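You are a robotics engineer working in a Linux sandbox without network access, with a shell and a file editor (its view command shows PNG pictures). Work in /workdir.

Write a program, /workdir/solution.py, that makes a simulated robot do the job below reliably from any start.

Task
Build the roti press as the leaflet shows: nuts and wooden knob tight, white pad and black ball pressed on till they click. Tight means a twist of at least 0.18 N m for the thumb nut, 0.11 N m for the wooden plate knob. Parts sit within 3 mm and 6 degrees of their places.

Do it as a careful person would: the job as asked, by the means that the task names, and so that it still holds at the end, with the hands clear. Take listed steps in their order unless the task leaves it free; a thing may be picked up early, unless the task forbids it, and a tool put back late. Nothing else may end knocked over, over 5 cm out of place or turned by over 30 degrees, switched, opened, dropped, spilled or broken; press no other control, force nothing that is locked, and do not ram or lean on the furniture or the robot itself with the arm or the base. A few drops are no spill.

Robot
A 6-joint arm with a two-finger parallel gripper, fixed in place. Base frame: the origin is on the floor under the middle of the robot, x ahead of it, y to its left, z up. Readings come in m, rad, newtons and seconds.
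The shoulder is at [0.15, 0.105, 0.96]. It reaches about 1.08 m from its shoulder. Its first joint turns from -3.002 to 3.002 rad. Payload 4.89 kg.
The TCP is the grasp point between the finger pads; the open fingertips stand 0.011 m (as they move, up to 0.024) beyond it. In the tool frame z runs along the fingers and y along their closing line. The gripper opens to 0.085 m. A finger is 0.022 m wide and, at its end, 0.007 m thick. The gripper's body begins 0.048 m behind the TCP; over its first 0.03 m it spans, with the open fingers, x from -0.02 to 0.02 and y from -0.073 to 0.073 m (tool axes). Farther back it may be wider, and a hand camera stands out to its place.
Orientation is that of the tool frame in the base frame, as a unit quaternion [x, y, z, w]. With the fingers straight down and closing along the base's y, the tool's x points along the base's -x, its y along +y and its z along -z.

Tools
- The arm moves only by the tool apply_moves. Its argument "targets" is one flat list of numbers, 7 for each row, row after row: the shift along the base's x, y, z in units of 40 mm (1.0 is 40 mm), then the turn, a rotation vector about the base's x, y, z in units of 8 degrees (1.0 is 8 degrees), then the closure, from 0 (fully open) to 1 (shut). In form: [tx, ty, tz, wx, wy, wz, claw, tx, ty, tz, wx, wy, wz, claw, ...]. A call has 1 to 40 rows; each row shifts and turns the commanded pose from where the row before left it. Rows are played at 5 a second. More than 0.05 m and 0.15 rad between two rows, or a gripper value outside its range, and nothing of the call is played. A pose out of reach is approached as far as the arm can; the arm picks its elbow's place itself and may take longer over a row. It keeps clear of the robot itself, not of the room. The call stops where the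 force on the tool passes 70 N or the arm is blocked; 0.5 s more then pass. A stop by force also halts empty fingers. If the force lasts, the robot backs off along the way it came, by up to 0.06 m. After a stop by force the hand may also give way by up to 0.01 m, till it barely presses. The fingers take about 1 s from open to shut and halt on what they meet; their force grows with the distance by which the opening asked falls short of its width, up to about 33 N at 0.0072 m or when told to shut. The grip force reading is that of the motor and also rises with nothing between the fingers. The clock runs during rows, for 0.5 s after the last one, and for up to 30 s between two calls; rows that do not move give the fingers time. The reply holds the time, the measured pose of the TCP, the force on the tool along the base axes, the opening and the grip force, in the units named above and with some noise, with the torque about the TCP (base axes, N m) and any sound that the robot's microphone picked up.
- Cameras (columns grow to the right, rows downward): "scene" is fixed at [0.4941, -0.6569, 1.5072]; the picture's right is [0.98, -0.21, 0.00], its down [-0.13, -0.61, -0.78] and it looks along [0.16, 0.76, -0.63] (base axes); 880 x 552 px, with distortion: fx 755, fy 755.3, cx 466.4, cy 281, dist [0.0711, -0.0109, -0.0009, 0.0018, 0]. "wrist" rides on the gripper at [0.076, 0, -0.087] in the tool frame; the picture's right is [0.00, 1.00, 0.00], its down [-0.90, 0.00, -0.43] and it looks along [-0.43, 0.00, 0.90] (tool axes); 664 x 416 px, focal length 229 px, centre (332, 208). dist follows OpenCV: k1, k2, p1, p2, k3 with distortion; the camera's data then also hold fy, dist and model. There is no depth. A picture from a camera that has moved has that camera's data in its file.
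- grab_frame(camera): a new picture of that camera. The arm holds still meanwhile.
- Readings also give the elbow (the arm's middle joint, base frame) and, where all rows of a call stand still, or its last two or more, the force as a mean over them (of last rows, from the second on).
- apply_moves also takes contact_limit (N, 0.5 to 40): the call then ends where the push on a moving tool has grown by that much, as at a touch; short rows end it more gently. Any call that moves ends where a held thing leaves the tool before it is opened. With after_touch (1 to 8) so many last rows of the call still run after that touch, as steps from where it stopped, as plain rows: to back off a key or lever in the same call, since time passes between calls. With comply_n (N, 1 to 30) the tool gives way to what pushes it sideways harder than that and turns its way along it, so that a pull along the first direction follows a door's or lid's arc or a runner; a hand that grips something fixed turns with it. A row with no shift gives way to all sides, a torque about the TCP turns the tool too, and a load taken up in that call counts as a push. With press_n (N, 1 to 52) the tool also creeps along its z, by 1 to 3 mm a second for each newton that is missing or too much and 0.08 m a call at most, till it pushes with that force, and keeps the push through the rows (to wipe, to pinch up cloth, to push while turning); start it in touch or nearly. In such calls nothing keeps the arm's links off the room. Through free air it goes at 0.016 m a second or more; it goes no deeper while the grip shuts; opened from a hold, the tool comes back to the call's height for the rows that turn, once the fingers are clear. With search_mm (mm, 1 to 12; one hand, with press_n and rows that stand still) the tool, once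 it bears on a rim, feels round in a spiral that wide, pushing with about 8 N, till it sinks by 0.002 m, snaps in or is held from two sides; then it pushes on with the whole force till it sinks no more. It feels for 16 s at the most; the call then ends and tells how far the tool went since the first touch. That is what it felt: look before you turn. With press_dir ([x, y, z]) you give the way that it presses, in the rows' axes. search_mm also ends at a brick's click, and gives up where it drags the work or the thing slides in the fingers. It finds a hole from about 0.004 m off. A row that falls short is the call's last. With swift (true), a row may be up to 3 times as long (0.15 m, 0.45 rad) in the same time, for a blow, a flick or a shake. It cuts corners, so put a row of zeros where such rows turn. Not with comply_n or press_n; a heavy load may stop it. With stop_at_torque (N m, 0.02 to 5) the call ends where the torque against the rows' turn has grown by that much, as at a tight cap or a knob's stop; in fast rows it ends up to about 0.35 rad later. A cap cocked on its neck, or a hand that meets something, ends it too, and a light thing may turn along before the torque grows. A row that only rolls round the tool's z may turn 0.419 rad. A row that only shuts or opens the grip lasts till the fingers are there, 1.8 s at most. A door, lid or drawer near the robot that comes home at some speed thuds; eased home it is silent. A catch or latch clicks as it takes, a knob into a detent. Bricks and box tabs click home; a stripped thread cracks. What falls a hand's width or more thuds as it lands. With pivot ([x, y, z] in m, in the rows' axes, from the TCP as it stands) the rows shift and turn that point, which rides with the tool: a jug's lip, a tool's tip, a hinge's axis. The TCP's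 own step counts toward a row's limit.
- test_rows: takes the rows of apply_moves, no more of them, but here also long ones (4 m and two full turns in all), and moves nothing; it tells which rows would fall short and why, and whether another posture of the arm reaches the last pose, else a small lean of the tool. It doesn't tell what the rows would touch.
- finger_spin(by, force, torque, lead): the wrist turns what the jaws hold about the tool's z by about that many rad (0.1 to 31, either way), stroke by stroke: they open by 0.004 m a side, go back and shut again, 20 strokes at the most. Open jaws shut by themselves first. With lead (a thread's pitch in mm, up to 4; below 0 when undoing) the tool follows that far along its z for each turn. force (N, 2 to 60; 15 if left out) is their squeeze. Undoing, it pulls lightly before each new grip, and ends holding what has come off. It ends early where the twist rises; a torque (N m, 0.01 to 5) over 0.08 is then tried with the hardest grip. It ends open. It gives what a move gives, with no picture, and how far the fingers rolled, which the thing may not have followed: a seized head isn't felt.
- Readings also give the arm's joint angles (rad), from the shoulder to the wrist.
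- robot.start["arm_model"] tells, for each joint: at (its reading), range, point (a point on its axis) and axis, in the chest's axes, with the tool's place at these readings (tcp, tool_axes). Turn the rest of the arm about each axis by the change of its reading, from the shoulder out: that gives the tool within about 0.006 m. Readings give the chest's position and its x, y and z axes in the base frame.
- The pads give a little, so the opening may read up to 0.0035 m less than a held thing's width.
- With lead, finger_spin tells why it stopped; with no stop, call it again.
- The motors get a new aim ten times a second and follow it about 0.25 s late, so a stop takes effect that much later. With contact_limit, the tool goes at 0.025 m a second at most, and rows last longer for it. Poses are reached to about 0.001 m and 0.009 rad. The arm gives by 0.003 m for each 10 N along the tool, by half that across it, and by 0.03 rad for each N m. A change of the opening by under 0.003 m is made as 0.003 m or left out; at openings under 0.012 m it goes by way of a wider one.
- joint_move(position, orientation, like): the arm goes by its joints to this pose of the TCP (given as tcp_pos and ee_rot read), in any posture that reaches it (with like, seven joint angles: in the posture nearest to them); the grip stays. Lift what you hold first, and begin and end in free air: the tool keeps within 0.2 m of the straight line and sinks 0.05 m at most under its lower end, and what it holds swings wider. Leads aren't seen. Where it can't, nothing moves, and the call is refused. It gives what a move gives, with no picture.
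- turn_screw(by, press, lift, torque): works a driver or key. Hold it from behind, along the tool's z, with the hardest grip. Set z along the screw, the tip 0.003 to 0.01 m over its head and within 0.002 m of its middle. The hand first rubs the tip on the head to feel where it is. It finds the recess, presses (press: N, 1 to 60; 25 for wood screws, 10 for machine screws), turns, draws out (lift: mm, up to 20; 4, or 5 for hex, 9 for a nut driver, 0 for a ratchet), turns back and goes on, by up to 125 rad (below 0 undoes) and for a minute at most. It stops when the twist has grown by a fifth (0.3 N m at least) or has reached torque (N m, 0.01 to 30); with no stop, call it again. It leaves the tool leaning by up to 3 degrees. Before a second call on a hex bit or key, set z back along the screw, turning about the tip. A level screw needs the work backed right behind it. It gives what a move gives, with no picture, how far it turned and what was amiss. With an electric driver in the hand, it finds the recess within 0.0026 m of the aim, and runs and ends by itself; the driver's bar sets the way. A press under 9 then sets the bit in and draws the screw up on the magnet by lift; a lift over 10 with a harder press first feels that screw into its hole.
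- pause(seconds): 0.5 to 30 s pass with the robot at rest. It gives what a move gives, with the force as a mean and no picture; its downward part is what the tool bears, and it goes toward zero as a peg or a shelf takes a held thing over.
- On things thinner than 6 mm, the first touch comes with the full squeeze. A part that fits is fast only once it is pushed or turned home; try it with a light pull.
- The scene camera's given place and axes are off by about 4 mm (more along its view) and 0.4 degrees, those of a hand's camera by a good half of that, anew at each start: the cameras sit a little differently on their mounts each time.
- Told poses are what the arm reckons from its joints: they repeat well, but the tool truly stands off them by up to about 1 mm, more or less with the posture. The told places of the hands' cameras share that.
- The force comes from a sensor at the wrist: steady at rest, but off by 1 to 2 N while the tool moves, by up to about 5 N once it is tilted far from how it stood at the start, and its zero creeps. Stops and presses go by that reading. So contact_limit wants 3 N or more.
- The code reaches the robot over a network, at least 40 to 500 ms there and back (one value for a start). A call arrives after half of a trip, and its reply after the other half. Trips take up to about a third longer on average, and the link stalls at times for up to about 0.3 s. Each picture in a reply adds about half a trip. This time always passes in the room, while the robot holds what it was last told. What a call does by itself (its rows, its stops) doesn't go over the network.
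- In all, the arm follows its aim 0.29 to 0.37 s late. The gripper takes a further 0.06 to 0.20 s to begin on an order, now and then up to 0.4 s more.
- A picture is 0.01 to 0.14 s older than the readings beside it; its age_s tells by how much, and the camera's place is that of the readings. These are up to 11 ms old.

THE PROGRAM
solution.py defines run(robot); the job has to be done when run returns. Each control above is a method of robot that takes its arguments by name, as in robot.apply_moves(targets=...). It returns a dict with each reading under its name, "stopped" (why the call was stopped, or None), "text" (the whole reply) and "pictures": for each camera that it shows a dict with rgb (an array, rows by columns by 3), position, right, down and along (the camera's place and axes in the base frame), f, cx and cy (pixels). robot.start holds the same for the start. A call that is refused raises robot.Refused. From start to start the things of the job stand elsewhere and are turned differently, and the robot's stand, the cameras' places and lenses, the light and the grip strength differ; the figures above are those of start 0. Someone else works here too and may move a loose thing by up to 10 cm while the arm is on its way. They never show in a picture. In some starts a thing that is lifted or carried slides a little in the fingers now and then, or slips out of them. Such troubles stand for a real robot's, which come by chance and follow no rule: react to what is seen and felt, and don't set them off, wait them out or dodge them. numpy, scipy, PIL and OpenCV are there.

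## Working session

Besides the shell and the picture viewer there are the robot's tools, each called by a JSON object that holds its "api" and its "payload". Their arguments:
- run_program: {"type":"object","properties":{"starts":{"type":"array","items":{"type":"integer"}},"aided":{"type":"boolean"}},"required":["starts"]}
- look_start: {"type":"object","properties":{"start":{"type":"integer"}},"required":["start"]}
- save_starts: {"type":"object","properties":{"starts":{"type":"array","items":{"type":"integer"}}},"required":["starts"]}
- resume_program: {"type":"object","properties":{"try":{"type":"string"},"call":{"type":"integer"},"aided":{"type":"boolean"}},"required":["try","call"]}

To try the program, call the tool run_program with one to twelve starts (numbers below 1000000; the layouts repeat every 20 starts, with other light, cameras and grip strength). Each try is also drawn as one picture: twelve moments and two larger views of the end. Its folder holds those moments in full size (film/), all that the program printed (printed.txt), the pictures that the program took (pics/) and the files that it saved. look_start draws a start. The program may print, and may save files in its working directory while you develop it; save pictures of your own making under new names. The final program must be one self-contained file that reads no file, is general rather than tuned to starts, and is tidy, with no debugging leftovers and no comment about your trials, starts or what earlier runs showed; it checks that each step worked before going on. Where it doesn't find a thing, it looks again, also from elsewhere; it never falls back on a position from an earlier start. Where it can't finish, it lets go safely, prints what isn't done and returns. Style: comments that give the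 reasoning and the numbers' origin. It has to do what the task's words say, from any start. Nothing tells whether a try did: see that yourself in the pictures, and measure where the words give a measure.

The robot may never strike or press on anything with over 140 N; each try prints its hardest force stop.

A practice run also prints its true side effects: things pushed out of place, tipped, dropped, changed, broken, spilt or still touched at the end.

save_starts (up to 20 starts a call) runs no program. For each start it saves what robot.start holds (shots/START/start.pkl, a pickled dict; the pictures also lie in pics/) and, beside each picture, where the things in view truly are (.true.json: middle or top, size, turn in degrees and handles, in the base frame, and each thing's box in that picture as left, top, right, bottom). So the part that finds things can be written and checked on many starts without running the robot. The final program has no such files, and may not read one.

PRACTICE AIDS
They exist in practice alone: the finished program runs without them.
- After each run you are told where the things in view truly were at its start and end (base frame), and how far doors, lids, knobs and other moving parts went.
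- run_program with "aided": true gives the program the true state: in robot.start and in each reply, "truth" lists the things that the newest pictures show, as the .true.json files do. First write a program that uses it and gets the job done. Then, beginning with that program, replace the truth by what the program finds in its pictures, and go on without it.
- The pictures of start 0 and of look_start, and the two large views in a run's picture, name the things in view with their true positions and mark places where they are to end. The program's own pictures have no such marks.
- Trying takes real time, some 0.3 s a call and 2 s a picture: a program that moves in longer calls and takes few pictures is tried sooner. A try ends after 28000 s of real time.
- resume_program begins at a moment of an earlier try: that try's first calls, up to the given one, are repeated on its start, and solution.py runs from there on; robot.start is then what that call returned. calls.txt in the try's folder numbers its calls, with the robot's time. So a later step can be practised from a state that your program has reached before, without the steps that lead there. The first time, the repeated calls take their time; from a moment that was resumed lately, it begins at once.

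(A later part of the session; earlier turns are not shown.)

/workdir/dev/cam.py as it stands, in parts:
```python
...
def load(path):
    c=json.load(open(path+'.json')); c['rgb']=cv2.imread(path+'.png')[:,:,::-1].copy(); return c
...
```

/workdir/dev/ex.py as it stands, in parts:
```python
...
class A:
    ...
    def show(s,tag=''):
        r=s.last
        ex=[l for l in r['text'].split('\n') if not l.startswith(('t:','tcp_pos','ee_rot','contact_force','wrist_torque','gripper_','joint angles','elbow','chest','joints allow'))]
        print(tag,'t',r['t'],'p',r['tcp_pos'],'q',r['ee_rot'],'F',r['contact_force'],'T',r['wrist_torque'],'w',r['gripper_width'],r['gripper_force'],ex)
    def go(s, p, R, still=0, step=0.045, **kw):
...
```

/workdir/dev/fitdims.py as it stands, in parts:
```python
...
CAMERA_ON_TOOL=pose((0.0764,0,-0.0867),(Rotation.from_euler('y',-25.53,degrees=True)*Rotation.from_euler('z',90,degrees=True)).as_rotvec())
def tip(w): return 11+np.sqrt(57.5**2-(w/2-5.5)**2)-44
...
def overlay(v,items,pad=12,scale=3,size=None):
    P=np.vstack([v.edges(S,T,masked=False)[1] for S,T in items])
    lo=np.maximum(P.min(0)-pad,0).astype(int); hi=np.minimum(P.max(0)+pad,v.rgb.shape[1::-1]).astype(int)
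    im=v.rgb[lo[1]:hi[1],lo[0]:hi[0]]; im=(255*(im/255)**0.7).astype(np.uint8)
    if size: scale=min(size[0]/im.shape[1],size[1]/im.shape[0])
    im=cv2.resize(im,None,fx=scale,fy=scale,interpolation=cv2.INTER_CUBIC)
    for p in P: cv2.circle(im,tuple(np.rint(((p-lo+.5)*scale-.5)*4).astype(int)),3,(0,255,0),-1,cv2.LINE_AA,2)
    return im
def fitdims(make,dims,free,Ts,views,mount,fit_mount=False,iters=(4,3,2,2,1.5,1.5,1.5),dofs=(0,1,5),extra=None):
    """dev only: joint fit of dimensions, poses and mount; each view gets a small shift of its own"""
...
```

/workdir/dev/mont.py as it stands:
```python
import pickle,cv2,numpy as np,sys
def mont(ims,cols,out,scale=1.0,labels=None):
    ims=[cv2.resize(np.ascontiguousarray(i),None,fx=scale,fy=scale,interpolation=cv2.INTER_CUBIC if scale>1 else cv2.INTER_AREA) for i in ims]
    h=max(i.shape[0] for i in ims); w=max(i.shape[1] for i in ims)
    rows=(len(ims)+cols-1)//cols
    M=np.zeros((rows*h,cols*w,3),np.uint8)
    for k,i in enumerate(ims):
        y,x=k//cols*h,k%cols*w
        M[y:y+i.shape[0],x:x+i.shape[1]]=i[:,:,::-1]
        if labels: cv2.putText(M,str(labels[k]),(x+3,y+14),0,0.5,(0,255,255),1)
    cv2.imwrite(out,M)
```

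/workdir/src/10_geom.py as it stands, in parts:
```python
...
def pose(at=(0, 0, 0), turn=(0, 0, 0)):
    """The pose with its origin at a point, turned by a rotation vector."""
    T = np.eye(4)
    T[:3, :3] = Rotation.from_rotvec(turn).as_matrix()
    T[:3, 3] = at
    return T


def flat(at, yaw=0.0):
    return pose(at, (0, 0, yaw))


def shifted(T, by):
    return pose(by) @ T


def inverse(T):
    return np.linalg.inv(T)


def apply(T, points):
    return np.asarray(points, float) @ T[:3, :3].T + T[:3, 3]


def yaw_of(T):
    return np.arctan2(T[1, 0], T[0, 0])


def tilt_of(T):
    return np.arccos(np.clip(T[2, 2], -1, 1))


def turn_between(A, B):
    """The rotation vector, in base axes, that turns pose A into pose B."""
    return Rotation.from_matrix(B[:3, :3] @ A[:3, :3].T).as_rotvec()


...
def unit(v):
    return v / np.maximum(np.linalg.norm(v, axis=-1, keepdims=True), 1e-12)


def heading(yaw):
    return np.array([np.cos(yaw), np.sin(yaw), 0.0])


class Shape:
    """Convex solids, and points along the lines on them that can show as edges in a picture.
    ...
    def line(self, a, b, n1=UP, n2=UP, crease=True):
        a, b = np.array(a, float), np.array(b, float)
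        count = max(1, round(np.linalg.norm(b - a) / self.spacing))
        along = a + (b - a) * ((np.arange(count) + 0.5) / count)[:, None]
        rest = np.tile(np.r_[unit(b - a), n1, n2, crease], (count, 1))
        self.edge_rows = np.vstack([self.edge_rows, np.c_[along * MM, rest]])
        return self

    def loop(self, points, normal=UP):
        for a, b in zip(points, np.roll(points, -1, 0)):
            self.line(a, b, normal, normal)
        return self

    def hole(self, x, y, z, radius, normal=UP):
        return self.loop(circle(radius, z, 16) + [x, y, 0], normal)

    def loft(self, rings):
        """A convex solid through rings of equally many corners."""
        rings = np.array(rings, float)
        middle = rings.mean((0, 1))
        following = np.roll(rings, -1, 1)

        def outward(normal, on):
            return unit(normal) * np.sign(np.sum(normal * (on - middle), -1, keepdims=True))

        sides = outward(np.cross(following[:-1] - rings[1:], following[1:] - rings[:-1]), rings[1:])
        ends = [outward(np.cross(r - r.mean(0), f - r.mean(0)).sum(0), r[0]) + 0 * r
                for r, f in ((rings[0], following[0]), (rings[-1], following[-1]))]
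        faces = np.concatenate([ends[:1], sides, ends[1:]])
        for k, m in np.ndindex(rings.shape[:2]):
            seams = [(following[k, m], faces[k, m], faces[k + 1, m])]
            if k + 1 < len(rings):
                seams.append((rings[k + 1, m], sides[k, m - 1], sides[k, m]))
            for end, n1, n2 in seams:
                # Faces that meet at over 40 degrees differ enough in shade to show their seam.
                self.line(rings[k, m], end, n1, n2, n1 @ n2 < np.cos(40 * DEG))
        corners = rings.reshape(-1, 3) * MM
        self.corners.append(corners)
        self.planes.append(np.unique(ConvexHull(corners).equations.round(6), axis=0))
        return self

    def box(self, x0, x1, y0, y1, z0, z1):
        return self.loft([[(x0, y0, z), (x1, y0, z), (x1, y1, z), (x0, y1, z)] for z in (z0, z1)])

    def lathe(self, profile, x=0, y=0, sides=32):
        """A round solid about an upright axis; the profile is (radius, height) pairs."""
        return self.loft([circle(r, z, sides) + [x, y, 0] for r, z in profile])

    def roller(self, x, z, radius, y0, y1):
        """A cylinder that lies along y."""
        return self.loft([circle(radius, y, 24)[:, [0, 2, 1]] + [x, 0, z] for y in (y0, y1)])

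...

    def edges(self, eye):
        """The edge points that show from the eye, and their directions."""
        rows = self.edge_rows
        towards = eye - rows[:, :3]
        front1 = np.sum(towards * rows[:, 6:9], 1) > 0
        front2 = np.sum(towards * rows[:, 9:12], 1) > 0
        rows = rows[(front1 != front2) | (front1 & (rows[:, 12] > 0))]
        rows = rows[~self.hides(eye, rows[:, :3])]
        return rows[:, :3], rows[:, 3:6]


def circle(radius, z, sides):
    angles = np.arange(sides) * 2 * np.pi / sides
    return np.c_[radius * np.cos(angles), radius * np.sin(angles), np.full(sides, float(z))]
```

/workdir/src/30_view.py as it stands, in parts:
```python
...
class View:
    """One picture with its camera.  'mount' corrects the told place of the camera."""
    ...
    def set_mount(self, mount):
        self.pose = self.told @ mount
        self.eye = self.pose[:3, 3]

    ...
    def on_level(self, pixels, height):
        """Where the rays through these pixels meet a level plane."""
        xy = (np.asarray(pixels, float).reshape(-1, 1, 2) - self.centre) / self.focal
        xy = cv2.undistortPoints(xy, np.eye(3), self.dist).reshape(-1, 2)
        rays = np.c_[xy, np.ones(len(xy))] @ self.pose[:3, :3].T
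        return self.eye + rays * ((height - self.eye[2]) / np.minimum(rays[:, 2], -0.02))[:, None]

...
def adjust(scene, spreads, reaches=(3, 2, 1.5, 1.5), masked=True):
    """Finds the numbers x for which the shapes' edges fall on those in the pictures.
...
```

```bash
cd /workdir; sed -i 's/pose((0.0764,0,-0.0867),(Rotation.from_euler(.y.,-25.53/pose((0.076,0,-0.087),(Rotation.from_euler("y",-25.57/' dev/fitdims.py; cat > dev/m5.py <<'EOF'
exec(open('/workdir/dev/fitdims.py').read())
L=pickle.load(open('runs/003_start4/log.pkl','rb')); m=np.load('dev/mount4.npy')
out=[]
def pads(d):
    S=Shape(3)
    for s in (1,-1): S.box(d['x0'],d['x1'],d['yc']+s*d['y0'],d['yc']+s*d['y1'],d['z0'],d['z1'])
    return S
for I in ([0,1,2,21,25,34,35,44,46,31],[47],[49],[51]):
    vs=[]
    for i in I:
        v=View(L[i]['cam'],m); v.told=CAMERA_ON_TOOL.copy(); v.set_mount(m); vs.append(v)
    w=L[I[0]]['w']*1e3; print(w,tip(w))
    d=dict(x0=-11.1,x1=11.1,yc=0,y0=w/2,y1=w/2+6.5,z0=tip(w)-37.2,z1=tip(w))
    d,Ts,_=fitdims(pads,d,list(d) if len(I)>1 else ['z0','z1','y0','y1','yc'],[np.eye(4)],vs,m,dofs=(),iters=(4,3,2,2,1.5,1.5))
    out.append(overlay(vs[0],[(pads(d),Ts[0])],size=(700,300)))
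V=[View(l['cam'],m,l['w']) if l['name']=='wrist' else None for l in L]
c=View(pickle.load(open('shots/4/start.pkl','rb'))['pictures']['scene'])
for q in ([[110,292],[274,233],[342,432],[172,501]],[[512,151],[667,116],[731,315],[564,353]]):
    P=c.on_level(q,0.752); print(P.mean(0),np.linalg.norm(P-np.roll(P,1,0),axis=1),np.degrees(np.arctan2(*(P[1]-P[2])[1::-1])))
def tray(d):
    S=Shape(6); a,b,h=d['a'],d['b'],d['h']
    for s in (1,-1): S.line((-140,s*b,h),(140,s*b,h)).line((s*a,-95,h),(s*a,95,h))
    return S
for P,yaw,vs,sh in (((0.2413,0.5157),49.5,V[21:34],28),((0.68,0.066),41,V[34:47],39)):
    d=dict(a=160,b=115,h=13); T=flat([*P,0.74],yaw*DEG)
    d,Ts,_=fitdims(tray,d,['a','b'],[T],vs,m,iters=(14,10,8,6))
    d,Ts,_=fitdims(tray,d,list(d),Ts,vs,m)
    out.append(overlay(V[sh],[(tray(d),Ts[0])],size=(700,420)))
mont(out,2,'v/a.png')
EOF
python3 dev/m5.py
```

```text
85.3 10.88766911103847
rms 0.24 shift [0.005 0.01  0.003] {'x0': -11.42, 'x1': 12.45, 'yc': 0.16, 'y0': 43.08, 'y1': 48.29, 'z0': -25.92, 'z1': 11.42}
   [0. 0. 0.] 0.0 0.0
60.5 18.900746622760643
rms 0.301 shift [0. 0. 0.] {'z0': -18.17, 'z1': 18.46, 'y0': 30.32, 'y1': 36.84, 'yc': 0.15}
   [0. 0. 0.] 0.0 0.0
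40.300000000000004 22.602405523502313
rms 0.3 shift [0. 0. 0.] {'z0': -14.76, 'z1': 21.49, 'y0': 20.2, 'y1': 26.85, 'yc': 0.14}
   [0. 0. 0.] 0.0 0.0
20.400000000000002 24.307591120199774
rms 0.273 shift [0. 0. 0.] {'z0': -13.29, 'z1': 21.18, 'y0': 10.21, 'y1': 16.92, 'yc': 0.13}
   [0. 0. 0.] 0.0 0.0
[0.237 0.51  0.752] [0.325 0.257 0.324 0.253] 48.953483905811204
[0.692 0.081 0.752] [0.331 0.254 0.332 0.257] 41.16313546672239
rms 1.06 shift [0.101 0.084 0.078] {'a': 159.98, 'b': 123.59}
   [233.484 513.513 740.   ] 49.41 0.0
rms 0.334 shift [0.028 0.023 0.016] {'a': 159.44, 'b': 122.66, 'h': 13.48}
   [234.116 513.278 740.   ] 49.44 0.0
rms 0.881 shift [0.032 0.052 0.063] {'a': 165.39, 'b': 123.48}
   [683.545  74.116 740.   ] 41.13 0.0
rms 0.291 shift [0.017 0.024 0.018] {'a': 165.29, 'b': 123.47, 'h': 13.5}
   [683.226  74.315 740.   ] 41.09 0.0
```

View /workdir/v/a.png

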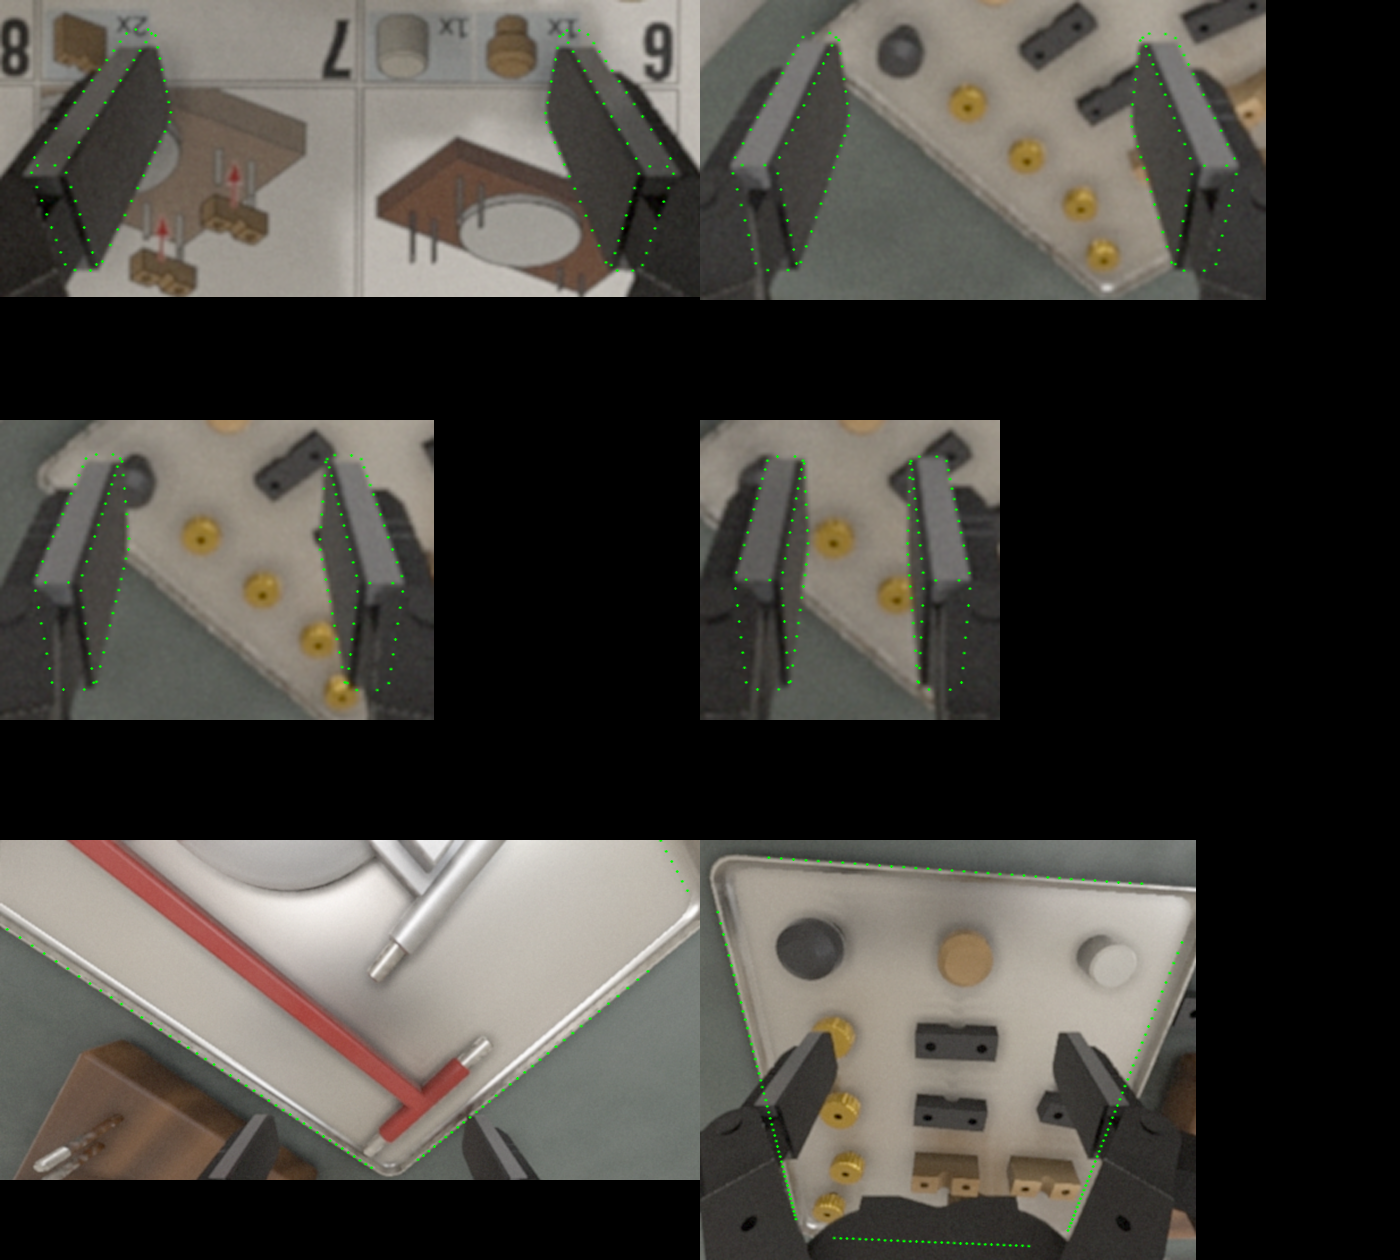

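```bash
cd /workdir; python3 -c "
import json,numpy as np
for s in range(20):
    T={}
    for c in ('scene','wrist'):
        for t in json.load(open(f'shots/{s}/pics/000_{c}.true.json'))['things']: T[(t['name'],tuple(t['centre']))]=t
    o=[]
    for t in T.values():
        x,y=t['centre'][0]-0.06,t['centre'][1]; r=np.hypot(x,y); q1=np.degrees(np.arctan2(y,x)-np.arcsin(0.1333/r))
        if r>0.905: o.append('%s %.3f%s'%(t['name'].split()[0],r,'' if 'nut' in t['name'] else '/%d'%((t['yaw']-q1+90)%180-90)))
    b=[t for t in T.values() if t['name']=='roti press base'][0]
    print(s,'; '.join(o),'| tilts',set(t['tilt'] for t in T.values()))
"
```

```text
0 tall 0.961/86; thumb 1.037; thumb 0.924 | tilts {0}
1  | tilts {0}
2 thumb 0.910 | tilts {0}
3 tall 0.936/-21; thumb 0.917; thumb 0.943 | tilts {0}
4  | tilts {0}
5 low 1.062/-88; tall 0.960/-56; thumb 0.949 | tilts {0}
6 tall 0.910/20; thumb 0.981 | tilts {0}
7  | tilts {0}
8 tall 0.975/75; thumb 0.907 | tilts {0}
9  | tilts {0}
10  | tilts {0}
11 low 0.992/-70 | tilts {0}
12 low 0.983/-14 | tilts {0}
13 tall 0.909/35 | tilts {0}
14 tall 0.913/75; thumb 0.934 | tilts {0}
15 tall 0.939/-39; thumb 1.001 | tilts {0}
16 tall 0.981/-57; thumb 0.958 | tilts {0}
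17 tall 0.949/-47; thumb 0.972 | tilts {0}
18 tall 0.951/43; thumb 0.917 | tilts {0}
19 thumb 0.934 | tilts {0}
```

```bash
cd /workdir; python3 - <<'EOF'
s=open('src/10_geom.py').read()
s=s.replace('''    def loft(self, rings):
        """A convex solid through rings of equally many corners."""
        rings = np.array(rings, float)
        middle''','''    def loft(self, rings, lines=True):
        """A convex solid through rings of equally many corners."""
        rings = np.array(rings, float)
        corners = rings.reshape(-1, 3) * MM
        self.corners.append(corners)
        self.planes.append(np.unique(ConvexHull(corners).equations.round(6), axis=0))
        if not lines:
            return self
        middle''')
s=s.replace('''        corners = rings.reshape(-1, 3) * MM
        self.corners.append(corners)
        self.planes.append(np.unique(ConvexHull(corners).equations.round(6), axis=0))
        return self

    def box(self, x0, x1, y0, y1, z0, z1):
        return self.loft([[(x0, y0, z), (x1, y0, z), (x1, y1, z), (x0, y1, z)] for z in (z0, z1)])

    def lathe(self, profile, x=0, y=0, sides=32):
        """A round solid about an upright axis; the profile is (radius, height) pairs."""
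        return self.loft([circle(r, z, sides) + [x, y, 0] for r, z in profile])
''','''        return self

    def box(self, x0, x1, y0, y1, z0, z1, lines=True):
        return self.loft([oblong(x0, x1, y0, y1, z) for z in (z0, z1)], lines)

    def lathe(self, profile, x=0, y=0, sides=32, lines=True):
        """A round solid about an upright axis; the profile is (radius, height) pairs."""
        return self.loft([circle(r, z, sides) + [x, y, 0] for r, z in profile], lines)
''')
s=s.replace('''    def edges(self, eye):''','''    def distance(self, points):
        """How far points (in the shape's own axes) are from the solids, at least; below 0 inside."""
        return np.min([(points @ p[:, :3].T + p[:, 3]).max(-1) for p in self.planes], 0)

    def edges(self, eye):''')
s+='''

def oblong(x0, x1, y0, y1, z):
    return np.array([(x0, y0, z), (x1, y0, z), (x1, y1, z), (x0, y1, z)], float)
'''
open('src/10_geom.py','w').write(s)
EOF
cat > src/20_models.py <<'EOF'


# ---------------------------------------------------------------- the kit and the hand
# Sizes are in mm, measured in close pictures of the parts.  Each part's origin is the middle of
# its underside as it stands in the finished press; x runs along the press, towards the long studs.

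BOARD_TOP = 32      # the blocks stand on it
DISC_TOP = 45       # the lower press plate
AXLE_X = 110        # middle of each pair of blocks, from the middle of the base
BLOCK_Y = 50
HOLE_X = 16         # stud (outer) and plain pin (inner), from the middle of a block
LOW_H, TALL_H, CAP_H = 21, 49, 13
STUD_OVER_CAP = 10
TRAY_FLOOR = 4 * MM


def base_shape():
    """Edges are rounded, so they show about 1 mm under the faces they bound."""
    shape = Shape(3)
    shape.box(-155, 155, -85, 85, 0, 30.6, lines=False).loop(oblong(-155, 155, -84.8, 84.8, 30.6))
    shape.lathe([(75, 30), (75, 44)], lines=False).loop(circle(75, 44, 96))
    for end, block in ((-1, LOW_H), (1, TALL_H)):
        top = BOARD_TOP + block + CAP_H + STUD_OVER_CAP - 1
        for y in (-BLOCK_Y, BLOCK_Y):
            # The shanks mirror the wood; only the threaded heads and the pins' tips stand out.
            shape.lathe([(3, top - 10), (3, top)], end * (AXLE_X + HOLE_X), y, 16)
            shape.lathe([(2.8, 30), (2.8, top - 10)], end * (AXLE_X + HOLE_X), y, 8, lines=False)
            shape.lathe([(2.8, 30), (2.8, top - 12), (1.7, top - 9)], end * (AXLE_X - HOLE_X), y, 8, lines=False)
            shape.hole(end * (AXLE_X - HOLE_X), y, top - 8.9, 1.7)
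    return shape


def block_shape(height):
    shape = Shape().box(-26, 26, -10, 10, 0, height, lines=False)
    shape.edge_rows = Shape().box(-25.9, 25.9, -9.9, 9.9, 0, height).edge_rows
    for x in (-1, 1):
        shape.hole(x * HOLE_X, 0, height, 3.3).line((x * 5.3, -10, height), (x * 5.3, 10, height))
    return shape


def block_shape(height):
    shape = Shape().box(-25.9, 25.9, -9.9, 9.9, 0, height)
    for x in (-1, 1):
        shape.hole(x * HOLE_X, 0, height, 3.3).line((x * 5.3, -10, height), (x * 5.3, 10, height))
    return shape


def cap_shape():
    shape = Shape().box(-25.7, 25.7, -9.7, 9.7, 0, CAP_H)
    for x in (-1, 1):
        shape.hole(x * HOLE_X, 0, CAP_H, 3.4)
    return shape


def plate_shape():
    shape = Shape(3).lathe([(75, 0), (75, 7)], sides=64)
    shape.box(18.5, 61, -6, 6, 7, 27).box(-99.5, -18.5, -6, 6, 7, 27).box(-106, -68.6, -15.4, 15.4, 2, 12.4)
    shape.roller(-AXLE_X, 9, 7.9, -37.5, 37.5).roller(-AXLE_X, 9, 4.9, -59, 59)
    return shape.lathe([(3, 7), (3, 17)], sides=16).lathe([(2.3, 7), (2.3, 17)], 0, -50.5, 16)


def lever_shape():
    shape = Shape(3).box(-134, 106, -6.5, 6.5, 0, 15)
    shape.roller(AXLE_X, 8.5, 7.5, -38, 38).roller(AXLE_X, 8.5, 4.9, -59, 59)
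    return shape.lathe([(3.7, 15), (3.7, 25)], -122, 0, 16)


def nut_shape():
    return Shape().lathe([(7, 0), (7, 6)], lines=False).lathe([(12.9, 6), (12.9, 15)]).hole(0, 0, 15, 2.85)


def knob_shape():
    return Shape().lathe([(8, 0), (8, 15.5)]).lathe([(14, 15.5), (14, 26.5), (10, 31)])


def pad_shape():
    return Shape().lathe([(12, 0), (12, 20)])


def ball_shape():
    return Shape().lathe([(9, 0), (9, 9)]).lathe([(11, 9), (14.6, 16), (14.6, 28), (8, 34.5)])


# The hand camera in tool axes, as the robot's description gives it.
CAMERA_ON_TOOL = pose((0.07575, 0, -0.087), Rotation.from_euler("YZ", (-25.57, 90), degrees=True).as_rotvec())


def finger_reach(opening):
    """How far the fingertips stand beyond the TCP: they swing on 57.5 mm links, 11 mm when open."""
    return np.sqrt(0.0575 ** 2 - (opening / 2 - 0.0055) ** 2) - 0.033


def hand_shape(opening):
    """The fingers and their links as the hand camera sees them."""
    half, tip = opening / 2 / MM, finger_reach(opening) / MM
    shape = Shape()
    for s in (1, -1):
        shape.loft([oblong(-11, 11, s * half, s * (half + 7), tip),
                    oblong(-11, 11, s * half, s * (half + 19), tip - 38)], lines=False)
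        shape.loft([oblong(-20, 20, s * (half - 1), s * (half + 40), tip - 38),
                    oblong(-20, 20, 0, s * 75, -70)], lines=False)
    return shape
EOF
python3 - <<'EOF'
s=open('/workdir/src/20_models.py').read()
a=s.index('def block_shape'); b=s.index('def block_shape',a+5)
open('/workdir/src/20_models.py','w').write(s[:a]+s[b:])
EOF
cat > src/50_arm.py <<'EOF'


# ---------------------------------------------------------------- the arm

def pointing(at, facing, lean=0.0):
    """A tool pose with the fingers down, the camera looking along 'facing', the tips leant that way."""
    return pose(at, Rotation.from_euler("ZY", (facing, np.pi - lean)).as_rotvec())


def facing_of(tool):
    return np.arctan2(-tool[0, 1], tool[1, 1])


class Arm:
    """Moves, grips and pictures, all in the frame of the hand camera's told places."""

    FIRST_AXIS = np.array([0.06, 0.0, 0.96])   # from the arm's model: the first joint, at shoulder height
    SIDE, WRIST, HAND = 0.1333, 0.0997, 0.242  # offset of the wrist beside the arm, its link, wrist to TCP
    STRETCH = 0.8145                           # upper arm and forearm together are 0.817 m
    ROLL = 172 * DEG                           # the last joint ends at 175 degrees

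    def __init__(self, robot):
        self.robot = robot
        self.claw = 0.0
        self.mount = np.eye(4)
        self.offset = np.zeros(3)
        self.note(robot.start)

    def note(self, reply):
        self.reply = reply
        self.told = pose(reply["tcp_pos"], Rotation.from_quat(reply["ee_rot"]).as_rotvec())
        self.opening = reply["gripper_width"]
        self.force = np.array(reply.get("mean force", reply["contact_force"]), float)
        return reply

    @property
    def tool(self):
        return shifted(self.told, self.offset)

    def posture(self, tool):
        """For a tool pose: the first joint, the last joint, and the wrist's place at the forearm's end."""
        centre = tool[:3, 3] - self.HAND * tool[:3, 2] - self.FIRST_AXIS
        swing = np.arctan2(centre[1], centre[0]) - np.arcsin(min(1, self.SIDE / np.hypot(*centre[:2])))
        left = heading(swing + np.pi / 2)
        link = unit(np.cross(left, tool[:3, 2]))
        roll = np.arctan2(np.cross(link, tool[:3, 0]) @ tool[:3, 2], link @ tool[:3, 0])
        return swing, roll, centre + self.WRIST * link - self.SIDE * left + self.FIRST_AXIS

    def reaches(self, tool, spare=0.0):
        _, roll, wrist = self.posture(tool)
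        return abs(roll) < self.ROLL and 0.15 < np.linalg.norm(wrist - self.FIRST_AXIS) < self.STRETCH - spare

    def rows(self, stations, step):
        """Rows through tool poses, turning the way round that the last joint allows."""
        rows, here = [], self.tool
        for there in stations:
            (swing0, roll0, _), (swing1, roll1, _) = self.posture(here), self.posture(there)
            spin = (swing1 - roll1) - (swing0 - roll0)
            rest = turn_between(flat((0, 0, 0), spin) @ here, there)
            shift = there[:3, 3] - here[:3, 3]
            count = int(max(np.linalg.norm(shift) / step, (abs(spin) + np.linalg.norm(rest)) / 0.14)) + 1
            turns = [pose(turn=rest * k / count) @ flat((0, 0, 0), spin * k / count) for k in range(count + 1)]
            rows += [np.r_[shift / count / 0.04, turn_between(a, b) / (8 * DEG), self.claw]
                     for a, b in zip(turns, turns[1:])]
            here = there
        return rows

    def still(self, count):
        return [np.r_[np.zeros(6), self.claw]] * count

    def play(self, rows, **options):
        """Plays rows, 40 to a call; returns why they were stopped, or None."""
        for first in range(0, len(rows), 40):
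            targets = [float(v) for row in rows[first:first + 40] for v in row]
            if self.note(self.robot.apply_moves(targets=targets, **options))["stopped"]:
                return self.reply["stopped"]
        return None

    def move(self, *stations, step=0.04, rest=3, **options):
        """Three still rows let the arm, which follows 0.35 s late, come to rest."""
        return self.play(self.rows(stations, step) + self.still(rest), **options)

    def settle(self, target, within=0.35 * MM, tries=4):
        """The joints stick within about 0.7 mm of their aim, so the aim is nudged by what is missing."""
        for _ in range(tries):
            if (np.linalg.norm((target - self.tool)[:2, 3]) < within
                    and np.linalg.norm(turn_between(self.tool, target)) < 0.3 * DEG):
                return
            self.move(target, rest=1)

    def grip(self, opening):
        self.claw = float(np.clip(1 - opening / 0.085, 0, 1))
        self.play(self.still(1))

    def look(self):
        view = View(self.robot.grab_frame(camera="wrist")["pictures"]["wrist"], self.mount, self.opening)
        self.offset = (view.tool - self.told)[:3, 3]
        return view
EOF
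cat > dev/lib.py <<'EOF'
import sys,os,glob,pickle,time,json
for f in sorted(glob.glob('/workdir/src/*.py')): exec(compile(open(f).read(),f,'exec'))
sys.path.insert(0,'/workdir/dev')
from mont import mont
np.set_printoptions(precision=2,suppress=True,linewidth=200)
def overlay(v,items,pad=12,scale=3,size=None,masked=False,box=None):
    P=np.vstack([v.edges(S,T,masked=masked)[1] for S,T in items]+[np.zeros((0,2))])
    if box is None:
        lo=np.clip(P.min(0)-pad,0,np.array(v.rgb.shape[1::-1])-20).astype(int); hi=np.maximum(np.minimum(P.max(0)+pad,v.rgb.shape[1::-1]).astype(int),lo+20)
    else: lo,hi=np.array(box[:2]),np.array(box[2:])
    im=v.rgb[lo[1]:hi[1],lo[0]:hi[0]]; im=(255*(im/255)**0.7).astype(np.uint8)
    if size: scale=min(size[0]/im.shape[1],size[1]/im.shape[0])
    im=cv2.resize(im,None,fx=scale,fy=scale,interpolation=cv2.INTER_CUBIC)
    for p in P.clip(-5e3,5e3): cv2.circle(im,tuple(np.rint(((p-lo+.5)*scale-.5)*4).astype(int)),3,(0,255,0),-1,cv2.LINE_AA,2)
    return im
def fmt(T): return '[%.1f %.1f %.1f | %.1f t%.1f]'%(*(T[:3,3]*1e3),np.degrees(yaw_of(T)),np.degrees(tilt_of(T)))
class Spy:
    """logs every call to trace.txt and keeps the pictures' readings"""
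    def __init__(s,robot):
        s.r=robot; s.start=robot.start; s.Refused=robot.Refused; s.f=open('trace.txt','w'); s.n=0; s.last=robot.start; s.truth=robot.start.get('truth'); s.meta={}
    def __getattr__(s,name):
        def call(**kw):
            t=time.time(); r=getattr(s.r,name)(**kw); s.n+=1
            if r.get('truth'): s.truth=r['truth']
            k={a:(round(b,3) if isinstance(b,float) else b) for a,b in kw.items() if a!='targets'}
            if 'targets' in kw:
                a=np.array(kw['targets']).reshape(-1,7); k['d']='%d:%s/%s/c%.2f'%(len(a),a[:,:3].sum(0)*40,a[:,3:6].sum(0)*8,a[-1,6])
            if 'tcp_pos' in r:
                s.last=r
                ex=[l for l in r['text'].split('\n') if not l.startswith(('t:','tcp_pos','ee_rot','contact_force','wrist_torque','gripper_','joint angles','elbow','chest','joints allow','mean force'))]
                print('#%d'%s.n,name[:6],k,'t%.0f'%r['t'],np.array(r['tcp_pos'])*1e3,'F',np.array(r.get('mean force',r['contact_force'])),'M',np.array(r['wrist_torque']),'w%.1f/%.0f'%(r['gripper_width']*1e3,r['gripper_force']),*ex,file=s.f,flush=True)
            else:
                print('#%d'%s.n,name,k,file=s.f,flush=True)
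                s.meta[s.n]=dict(opening=s.last['gripper_width'],tcp=s.last['tcp_pos'],q=s.last['ee_rot'],truth=r.get('truth'))
                json.dump(s.meta,open('meta.json','w'))
            return r
        return call
    def log(s,*a): print('   ',*a,file=s.f,flush=True)
def loadview(run,n,mount=None,cam='wrist'):
    p=f'{run}/pics/{n:03d}_{cam}'; c=json.load(open(p+'.json')); c['rgb']=cv2.imread(p+'.png')[:,:,::-1].copy()
    if cam!='wrist': return View(c)
    return View(c,mount,json.load(open(run+'/meta.json'))[str(n)]['opening'] if n else 0.0853)
EOF
cat > dev/exp1.py <<'EOF'
exec(open('/workdir/dev/lib.py').read())
def refine(S,T,views,sp,others=(),reaches=(4,3,2,1.5,1.5)):
    sp=np.array(sp,float)*[MM,MM,MM,DEG,DEG,DEG]+1e-9
    x,s=adjust(lambda x:[(v,v.pose,S,T@pose(x[:3],x[3:]),others) for v in views],sp,reaches)
    return T@pose(x[:3],x[3:]),s
class X:
    def __init__(s,robot):
        s.r=Spy(robot); s.a=Arm(s.r); s.a.mount=np.load('/workdir/dev/mount4.npy'); s.B=flat([0.48095,0.32456,0.740],-44.14*DEG); s.BS=base_shape()
        if s.a.reply['gripper_force']>5: s.a.claw=1.0
    def over(s,tool,z=0.93):
        a=s.a; up=a.tool.copy(); up[2,3]=max(z,up[2,3]); mid=tool.copy(); mid[2,3]=max(z,mid[2,3]); a.move(up,mid,tool)
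    def pick(s,S,T,H,width,facing,depth,at=(0,0,0),margin=0.012):
        a=s.a; a.claw=1-(width+margin)/0.085
        s.over(pointing(apply(T,at)*[1,1,0]+[0,0,T[2,3]+H+0.05],yaw_of(T)+facing)); v=a.look()
        T,sup=refine(S,T,[v],(4,4,0,0,0,5),reaches=(8,5,3,2,1.5,1.5)); s.r.log('part',fmt(T),sup)
        G=pointing(apply(T,at)*[1,1,0]+[0,0,T[2,3]+H-depth+finger_reach(width)],yaw_of(T)+facing)
        a.move(shifted(G,(0,0,0.025))); a.move(G,contact_limit=8,rest=0); a.settle(G); a.grip(0); a.play(a.still(3))
        v=a.look(); T,sup=refine(S,T,[v],(2,2,0,0,0,3)); s.r.log('gripped',fmt(T),sup)
        s.hold=inverse(v.tool)@T; s.S=S; s.r.log('hold',s.hold[:3,3]*1e3)
        a.move(shifted(a.tool,(0,0,0.03)))
    def aim(s,seat,above,err=(0,0,0)):
        a=s.a; G=s.B@seat@inverse(s.hold); s.over(shifted(G,(0,0,above+0.03)),G[2,3]+above+0.05); v=a.look()
        T,sup=refine(s.S,v.tool@s.hold,[v],(1,1,1,1,1,1)); h=inverse(v.tool)@T; s.r.log('hold',h[:3,3]*1e3,np.degrees(turn_between(s.hold,h)),sup)
        T,sup=refine(s.S,v.tool@s.hold,[v],(1,1,0,0,0,1)); s.hold=inverse(v.tool)@T; s.r.log('hold',s.hold[:3,3]*1e3)
        s.B,sup=refine(s.BS,s.B,[v],(1,1,0.3,0,0,0.2),[(s.S,T)]); s.r.log('base',fmt(s.B),sup)
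        G=shifted(s.B@seat@inverse(s.hold),err); P=shifted(G,(0,0,above+0.003)); a.move(P); a.settle(P); s.G=G; s.where(); return G
    def where(s): s.r.log('off seat',(s.a.tool-s.G)[:3,3]*1e3,np.degrees(turn_between(s.G,s.a.tool)))
EOF
cat > solution.py <<'EOF'
exec(open('/workdir/dev/exp1.py').read())
def run(robot):
    x=X(robot); a=x.a; S=block_shape(21)
    for (px,py,yaw),y,err in (((.6747,.1787,-51.6),50,(0,0,0)),((.7264,.1196,-49.6),-50,(0.0015,0.001,0))):
        x.pick(S,flat([px,py,0.744],yaw*DEG),0.021,0.020,0,0.014)
        G=x.aim(flat(np.array([-110,y,32])*MM),0.044,err)
        st=a.move(G,contact_limit=6,rest=0); x.where()
        if (a.tool-G)[2,3]>0.003:
            a.play(a.still(5),press_n=10,search_mm=3); x.where()
            a.play(a.still(5),press_n=10,search_mm=3); x.where()
        a.play(a.still(3)); a.look()
        a.grip(0.03); a.move(shifted(a.tool,(0,0,0.07))); v=a.look()
        T,s=refine(S,x.B@flat(np.array([-110,y,32])*MM),[v],(2,2,3,1,1,2)); x.r.log('placed',fmt(inverse(x.B)@T),s)
EOF
```

```text
(no output)
```

{"api": "run_program", "payload": {"starts": [4], "aided": true}}

```text
start 4: the program ran to its end; ended at 59 s after 39 calls; force stops 0; side effects: none; picture: runs/005_start4/film.png
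truly, at the start (base frame, m): roti press base middle [0.482, 0.326, 0.792], turned -44.0 degrees; upper press plate middle [0.17, 0.511, 0.757], turned -131.0 degrees; press lever middle [0.278, 0.484, 0.757], turned 49.0 degrees; low bearing block middle [0.675, 0.18, 0.754], turned -52.0 degrees; bearing cap middle [0.505, 0.138, 0.746], turned 132.0 degrees; low bearing block middle [0.726, 0.121, 0.754], turned -50.0 degrees; bearing cap middle [0.633, 0.039, 0.75], turned -48.0 degrees; tall bearing block middle [0.872, 0.256, 0.764], turned 35.0 degrees; bearing cap middle [0.615, 0.145, 0.75], turned -60.0 degrees; tall bearing block middle [0.743, 0.177, 0.768], turned -81.0 degrees; bearing cap middle [0.679, 0.08, 0.75], turned -52.0 degrees; thumb nut middle [0.684, -0.019, 0.751], turned 131.0 degrees; thumb nut middle [0.731, 0.021, 0.751], turned 131.0 degrees; thumb nut middle [0.777, 0.062, 0.751], turned 131.0 degrees; thumb nut middle [0.832, 0.083, 0.751], turned -151.0 degrees; pressure pad middle [0.535, 0.057, 0.754], turned 131.0 degrees
truly, at the end (base frame, m): roti press base middle [0.482, 0.326, 0.792], turned -44.0 degrees; upper press plate middle [0.17, 0.511, 0.757], turned -131.0 degrees; press lever middle [0.278, 0.484, 0.757], turned 49.0 degrees; low bearing block middle [0.438, 0.438, 0.782], turned -45.0 degrees; bearing cap middle [0.505, 0.138, 0.746], turned 132.0 degrees; low bearing block middle [0.665, 0.171, 0.754], turned -55.0 degrees; bearing cap middle [0.633, 0.039, 0.75], turned -48.0 degrees; tall bearing block middle [0.872, 0.256, 0.764], turned 35.0 degrees; bearing cap middle [0.615, 0.145, 0.75], turned -60.0 degrees; tall bearing block middle [0.743, 0.177, 0.768], turned -81.0 degrees; bearing cap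 middle [0.679, 0.08, 0.75], turned -52.0 degrees; thumb nut middle [0.684, -0.019, 0.751], turned 131.0 degrees; thumb nut middle [0.731, 0.021, 0.751], turned 131.0 degrees; thumb nut middle [0.777, 0.062, 0.751], turned 131.0 degrees; thumb nut middle [0.832, 0.083, 0.751], turned -151.0 degrees; pressure pad middle [0.535, 0.057, 0.754], turned 131.0 degrees
```

```bash
cd /workdir; cat $(ls -d runs/* | tail -1)/trace.txt | cut -c1-420
```

```text
#1 apply_ {'d': '18:[ 120.1  383.1 -238.6]/[  0.06   0.11 -51.6 ]/c0.62'} t5 [674.2 178.6 815.4] F [ 0.21 -0.29 -0.09] M [ 0.05 -0.03  0.03] w31.9/0
#2 grab_frame {'camera': 'wrist'}
    part [674.6 178.6 744.0 | -51.8 t0.0] 0.918686362125522
#3 apply_ {'d': '4:[  1.01   0.37 -14.85]/[-0.  -0.  -0.2]/c0.62'} t7 [675.3 179.2 800.7] F [ 0.   -0.24  0.53] M [ 0.01 -0.01  0.  ] w31.9/0
#4 apply_ {'contact_limit': 8, 'd': '1:[ -0.09  -0.23 -25.15]/[-0.   -0.   -0.36]/c0.62'} t8 [674.9 178.9 775.8] F [0.1 0.1 0.5] M [-0.01  0.01  0.02] w31.9/0
#5 apply_ {'d': '1:[0. 0. 0.]/[0. 0. 0.]/c1.00'} t10 [674.9 178.8 775.9] F [-0.02  0.11  0.51] M [0.   0.   0.02] w19.9/36
#6 apply_ {'d': '3:[0. 0. 0.]/[0. 0. 0.]/c1.00'} t12 [674.9 178.8 775.8] F [-0.02  0.14  0.48] M [ 0.02 -0.04  0.02] w19.9/36
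#7 grab_frame {'camera': 'wrist'}
    gripped [674.5 178.2 744.0 | -52.2 t0.0] 0.8157018237666307
    hold [-0.09  0.19 31.77]
#8 apply_ {'d': '4:[ 0.  0. 30.]/[0. 0. 0.]/c1.00'} t13 [675.1 178.5 805.1] F [-0.43 -0.3  -0.27] M [ 0.03 -0.03 -0.01] w19.9/36
#9 apply_ {'d': '16:[-237.86  259.14   72.7 ]/[0.12 0.01 7.95]/c1.00'} t17 [437.6 438.4 878.2] F [-0.16  0.06  0.19] M [ 0.   -0.04  0.  ] w19.9/36
#10 grab_frame {'camera': 'wrist'}
    hold [ 0.1   0.1  31.32] [ 0.16 -0.25 -0.26] 0.9811320754716981
    hold [-0.11  0.11 31.77]
    base [481.0 323.9 740.0 | -44.5 t0.0] 0.762843555722823
#11 apply_ {'d': '4:[  0.56  -1.07 -27.3 ]/[-0.2   0.15 -0.3 ]/c1.00'} t19 [438.1 436.6 850.6] F [-0.1  -0.09  0.41] M [ 0.05 -0.03  0.01] w19.9/36
#12 apply_ {'d': '2:[0.06 0.73 0.3 ]/[ 0.09 -0.34 -0.3 ]/c1.00'} t20 [438.5 437.6 850.8] F [-0.4 -0.1  0.5] M [ 0.02 -0.08  0.02] w19.9/36
#13 apply_ {'d': '2:[-0.34 -0.27  0.1 ]/[-0.2   0.15  0.16]/c1.00'} t21 [438.4 437.7 850.8] F [-0.2  0.1  0.5] M [ 0.   -0.04  0.  ] w19.9/36
#14 apply_ {'d': '2:[-0.24 -0.37  0.1 ]/[0.29 0.44 0.16]/c1.00'} t23 [437.8 437.3 851.8] F [-0.1 -0.1  0.3] M [ 0.02 -0.03 -0.01] w19.9/35
#15 apply_ {'d': '2:[ 0.36  0.03 -0.9 ]/[-0.01 -0.3  -0.3 ]/c1.00'} t24 [438.3 436.3 850.7] F [-0.3 -0.1  0. ] M [ 0.   -0.06  0.  ] w19.9/36
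    off seat [ 0.14 -1.03 46.8 ] [ 0.01  0.3  -0.31]
#16 apply_ {'contact_limit': 6, 'd': '2:[ -0.14   1.03 -46.8 ]/[-0.01 -0.3   0.31]/c1.00'} t26 [438.3 437.8 804.4] F [ 0.1 -0.2  0.4] M [0.04 0.01 0.01] w19.9/36
    off seat [0.14 0.47 0.5 ] [ 0.2  -0.15 -0.16]
#17 apply_ {'d': '3:[0. 0. 0.]/[0. 0. 0.]/c1.00'} t28 [438.3 437.7 804.3] F [-0.02 -0.22  0.31] M [ 0.02 -0.01  0.01] w19.9/36
#18 grab_frame {'camera': 'wrist'}
#19 apply_ {'d': '1:[0. 0. 0.]/[0. 0. 0.]/c0.65'} t29 [438.3 437.7 804.3] F [-0.03 -0.31  0.46] M [0.06 0.   0.01] w30.4/0
#20 apply_ {'d': '5:[ 0.  0. 70.]/[0. 0. 0.]/c0.65'} t31 [438.3 437.3 873.5] F [-0.53 -0.39  0.23] M [ 0.01 -0.06 -0.02] w30.4/0
#21 grab_frame {'camera': 'wrist'}
    placed [-110.8 50.4 33.8 | -0.4 t0.5] 0.8712229400710894
#22 apply_ {'d': '19:[ 288.67 -317.01  -58.4 ]/[-0.31  0.14 -5.29]/c0.62'} t36 [726.2 121.2 815.7] F [ 0.28 -0.02  0.15] M [-0.02  0.    0.  ] w30.4/0
#23 grab_frame {'camera': 'wrist'}
    part [727.0 118.9 744.0 | -49.6 t0.0] 0.0012409456687079638
#24 apply_ {'d': '4:[  1.66  -1.59 -15.11]/[ 0.21 -0.1   0.  ]/c0.62'} t38 [727.9 119.8 800.4] F [ 0.11 -0.17  0.37] M [0.04 0.01 0.02] w30.4/0
#25 apply_ {'contact_limit': 8, 'd': '1:[ -0.04  -0.19 -24.81]/[-0.01  0.26 -0.1 ]/c0.62'} t39 [728.3 119.6 775.3] F [-0.1 -0.3  0.3] M [ 0.05 -0.05  0.  ] w30.4/0
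#26 apply_ {'d': '2:[-0.44  0.01  0.29]/[ 0.21 -0.1   0.41]/c0.62'} t40 [727.8 119.3 775.4] F [ 0.  -0.4  0.4] M [ 0.05 -0.03  0.  ] w30.4/0
#27 apply_ {'d': '1:[0. 0. 0.]/[0. 0. 0.]/c1.00'} t42 [727.8 119.4 775.4] F [-0.15 -0.32  0.47] M [ 0.03 -0.03  0.  ] w0.0/27
#28 apply_ {'d': '3:[0. 0. 0.]/[0. 0. 0.]/c1.00'} t43 [727.8 119.4 775.4] F [-0.14 -0.34  0.44] M [ 0.02 -0.04 -0.01] w0.0/26
#29 grab_frame {'camera': 'wrist'}
    gripped [726.7 118.6 744.0 | -49.3 t0.0] 0.08342882566152783
    hold [ 0.33 -0.24 31.35]
#30 apply_ {'d': '4:[ 0.  0. 30.]/[0. 0. 0.]/c1.00'} t45 [727.4 119.3 805.8] F [-0.3  -0.09 -0.17] M [ 0.01 -0.01 -0.01] w0.0/26
#31 apply_ {'d': '18:[-358.73  246.85   71.61]/[0.08 0.04 4.84]/c1.00'} t50 [369.  365.7 877. ] F [-0.07 -0.06  0.06] M [ 0.03 -0.03  0.  ] w0.0/26
#32 grab_frame {'camera': 'wrist'}
    hold [ 0.64  0.68 31.41] [ 0.31 -0.07  0.32] 0.1372835520666451
    hold [ 0.65  0.68 31.35]
    base [480.3 324.6 739.8 | -44.3 t0.0] 0.7077613047612419
#33 apply_ {'d': '4:[ -0.22   0.89 -26.7 ]/[-0.33 -0.04  0.49]/c1.00'} t51 [368.9 366.8 850.5] F [-0.04 -0.02  0.42] M [ 0.03 -0.09 -0.01] w0.0/27
    off seat [ 0.12  0.21 47.2 ] [-0.12 -0.15  0.03]
#34 apply_ {'contact_limit': 6, 'd': '2:[ -0.12  -0.21 -47.2 ]/[ 0.12  0.15 -0.03]/c1.00'} t54 [368.8 366.8 803.4] F [-0.1 -0.2  0.8] M [ 0.03 -0.01  0.05] w0.0/26
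    off seat [0.02 0.21 0.1 ] [-0.12 -0.15  0.03]
#35 apply_ {'d': '3:[0. 0. 0.]/[0. 0. 0.]/c1.00'} t55 [368.8 366.8 803.4] F [ 0.09 -0.14  0.64] M [0.04 0.02 0.03] w0.0/26
#36 grab_frame {'camera': 'wrist'}
#37 apply_ {'d': '1:[0. 0. 0.]/[0. 0. 0.]/c0.65'} t57 [368.9 366.7 803.4] F [ 0.05 -0.07  0.48] M [0.01 0.03 0.02] w30.0/0
#38 apply_ {'d': '5:[ 0.  0. 70.]/[0. 0. 0.]/c0.65'} t59 [368.7 366.4 873. ] F [-0.42 -0.45  0.06] M [ 0.03 -0.04 -0.01] w30.0/0
#39 grab_frame {'camera': 'wrist'}
    placed [-109.9 -50.3 31.6 | 0.2 t0.0] 0.23592370000558552
```

```bash
cd /workdir; cat >> dev/exp1.py <<'EOF'
    def truth(s,name,k=0):
        s.a.robot.grab_frame(camera='scene')
        L=[t for t in s.r.truth if t['name']==name and t['foot_top_z'][0]<0.75 and abs(t['centre'][0]-0.505)>0.003]
        t=L[k]; return flat([t['centre'][0]-0.0005,t['centre'][1]-0.001,t['foot_top_z'][0]],t['yaw']*DEG)
    def leave(s,seat,w):
        a=s.a; a.grip(w); a.move(shifted(a.tool,(0,0,0.06))); v=a.look()
        T,q=refine(s.S,s.B@seat,[v],(2,2,1,1,1,2)); s.r.log('placed',fmt(inverse(s.B)@T),q)
    def drop(s,G,limit=6,search=True):
        a=s.a; a.move(shifted(G,(0,0,-0.003)),contact_limit=limit,rest=0); s.where()
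        if search and (a.tool-G)[2,3]>0.003:
            a.play(a.still(5),press_n=10,search_mm=3); s.where()
            if (a.tool-G)[2,3]>0.003: a.play(a.still(5),press_n=10,search_mm=3); s.where()
def seat(x,y,z,yaw=0): return flat(np.array([x,y,z])*MM,yaw)
EOF
cat > solution.py <<'EOF'
exec(open('/workdir/dev/exp1.py').read())
def run(robot):
    x=X(robot); a=x.a; S=block_shape(21)
    a.move(shifted(a.tool,(0,0,0.08)))
    x.pick(S,flat([.6645,.170,0.744],-55*DEG),0.021,0.020,0,0.014)
    st=seat(-110,-50,32); G=x.aim(st,0.044,(0.0015,0.001,0)); x.drop(G); x.leave(st,0.03)
    x.pick(plate_shape(),flat([.1554,.494,0.744],-130.5*DEG),0.027,0.012,np.pi,0.016,at=(-0.03,0,0),margin=0.016)
    st=seat(0,0,45); G=x.aim(st,0.02); x.drop(G,search=False); x.leave(st,0.03)
    for (px,py,yaw),y,err in (((.6324,.0385,132),50,(0,0,0)),((.6793,.0795,128.4),-50,(0.001,0,0))):
        x.pick(cap_shape(),flat([px,py,0.744],yaw*DEG),0.013,0.052,-np.pi/2,0.010)
        st=seat(-110,y,53,np.pi); G=x.aim(st,0.023,err); x.drop(G); x.leave(st,0.062)
    for (px,py),y,err in (((.6835,-.0204),50,(0,0,0)),((.7302,.0205),-50,(0.001,0,0))):
        x.pick(nut_shape(),flat([px,py,0.744],0.5),0.015,0.026,0,0.010)
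        st=seat(-126,y,66,0.5+44*DEG); G=x.aim(st,0.010,err); x.drop(G,limit=4,search=False)
        if y<0: a.play(a.still(5),press_n=8,search_mm=3); x.where()
        for k in range(4):
            r=a.note(x.r.finger_spin(by=25.0,torque=0.25,lead=1.0)); x.where()
            if k==0: print(r['text'],list(r))
            if r['stopped'] or 'twist' in r['text']: break
        x.leave(st,0.036)
EOF
cat > dev/tr.sh <<'EOF'
#!/bin/bash
# compact trace of the last run (or $1)
R=${1:-$(ls -d /workdir/runs/* | tail -1)}
grep -v grab_frame $R/trace.txt | sed -e "s/'//g" -e 's/  */ /g' -e 's/apply_ //' | cut -c1-${W:-400}
EOF
chmod +x dev/tr.sh
```

```text
(no output)
```

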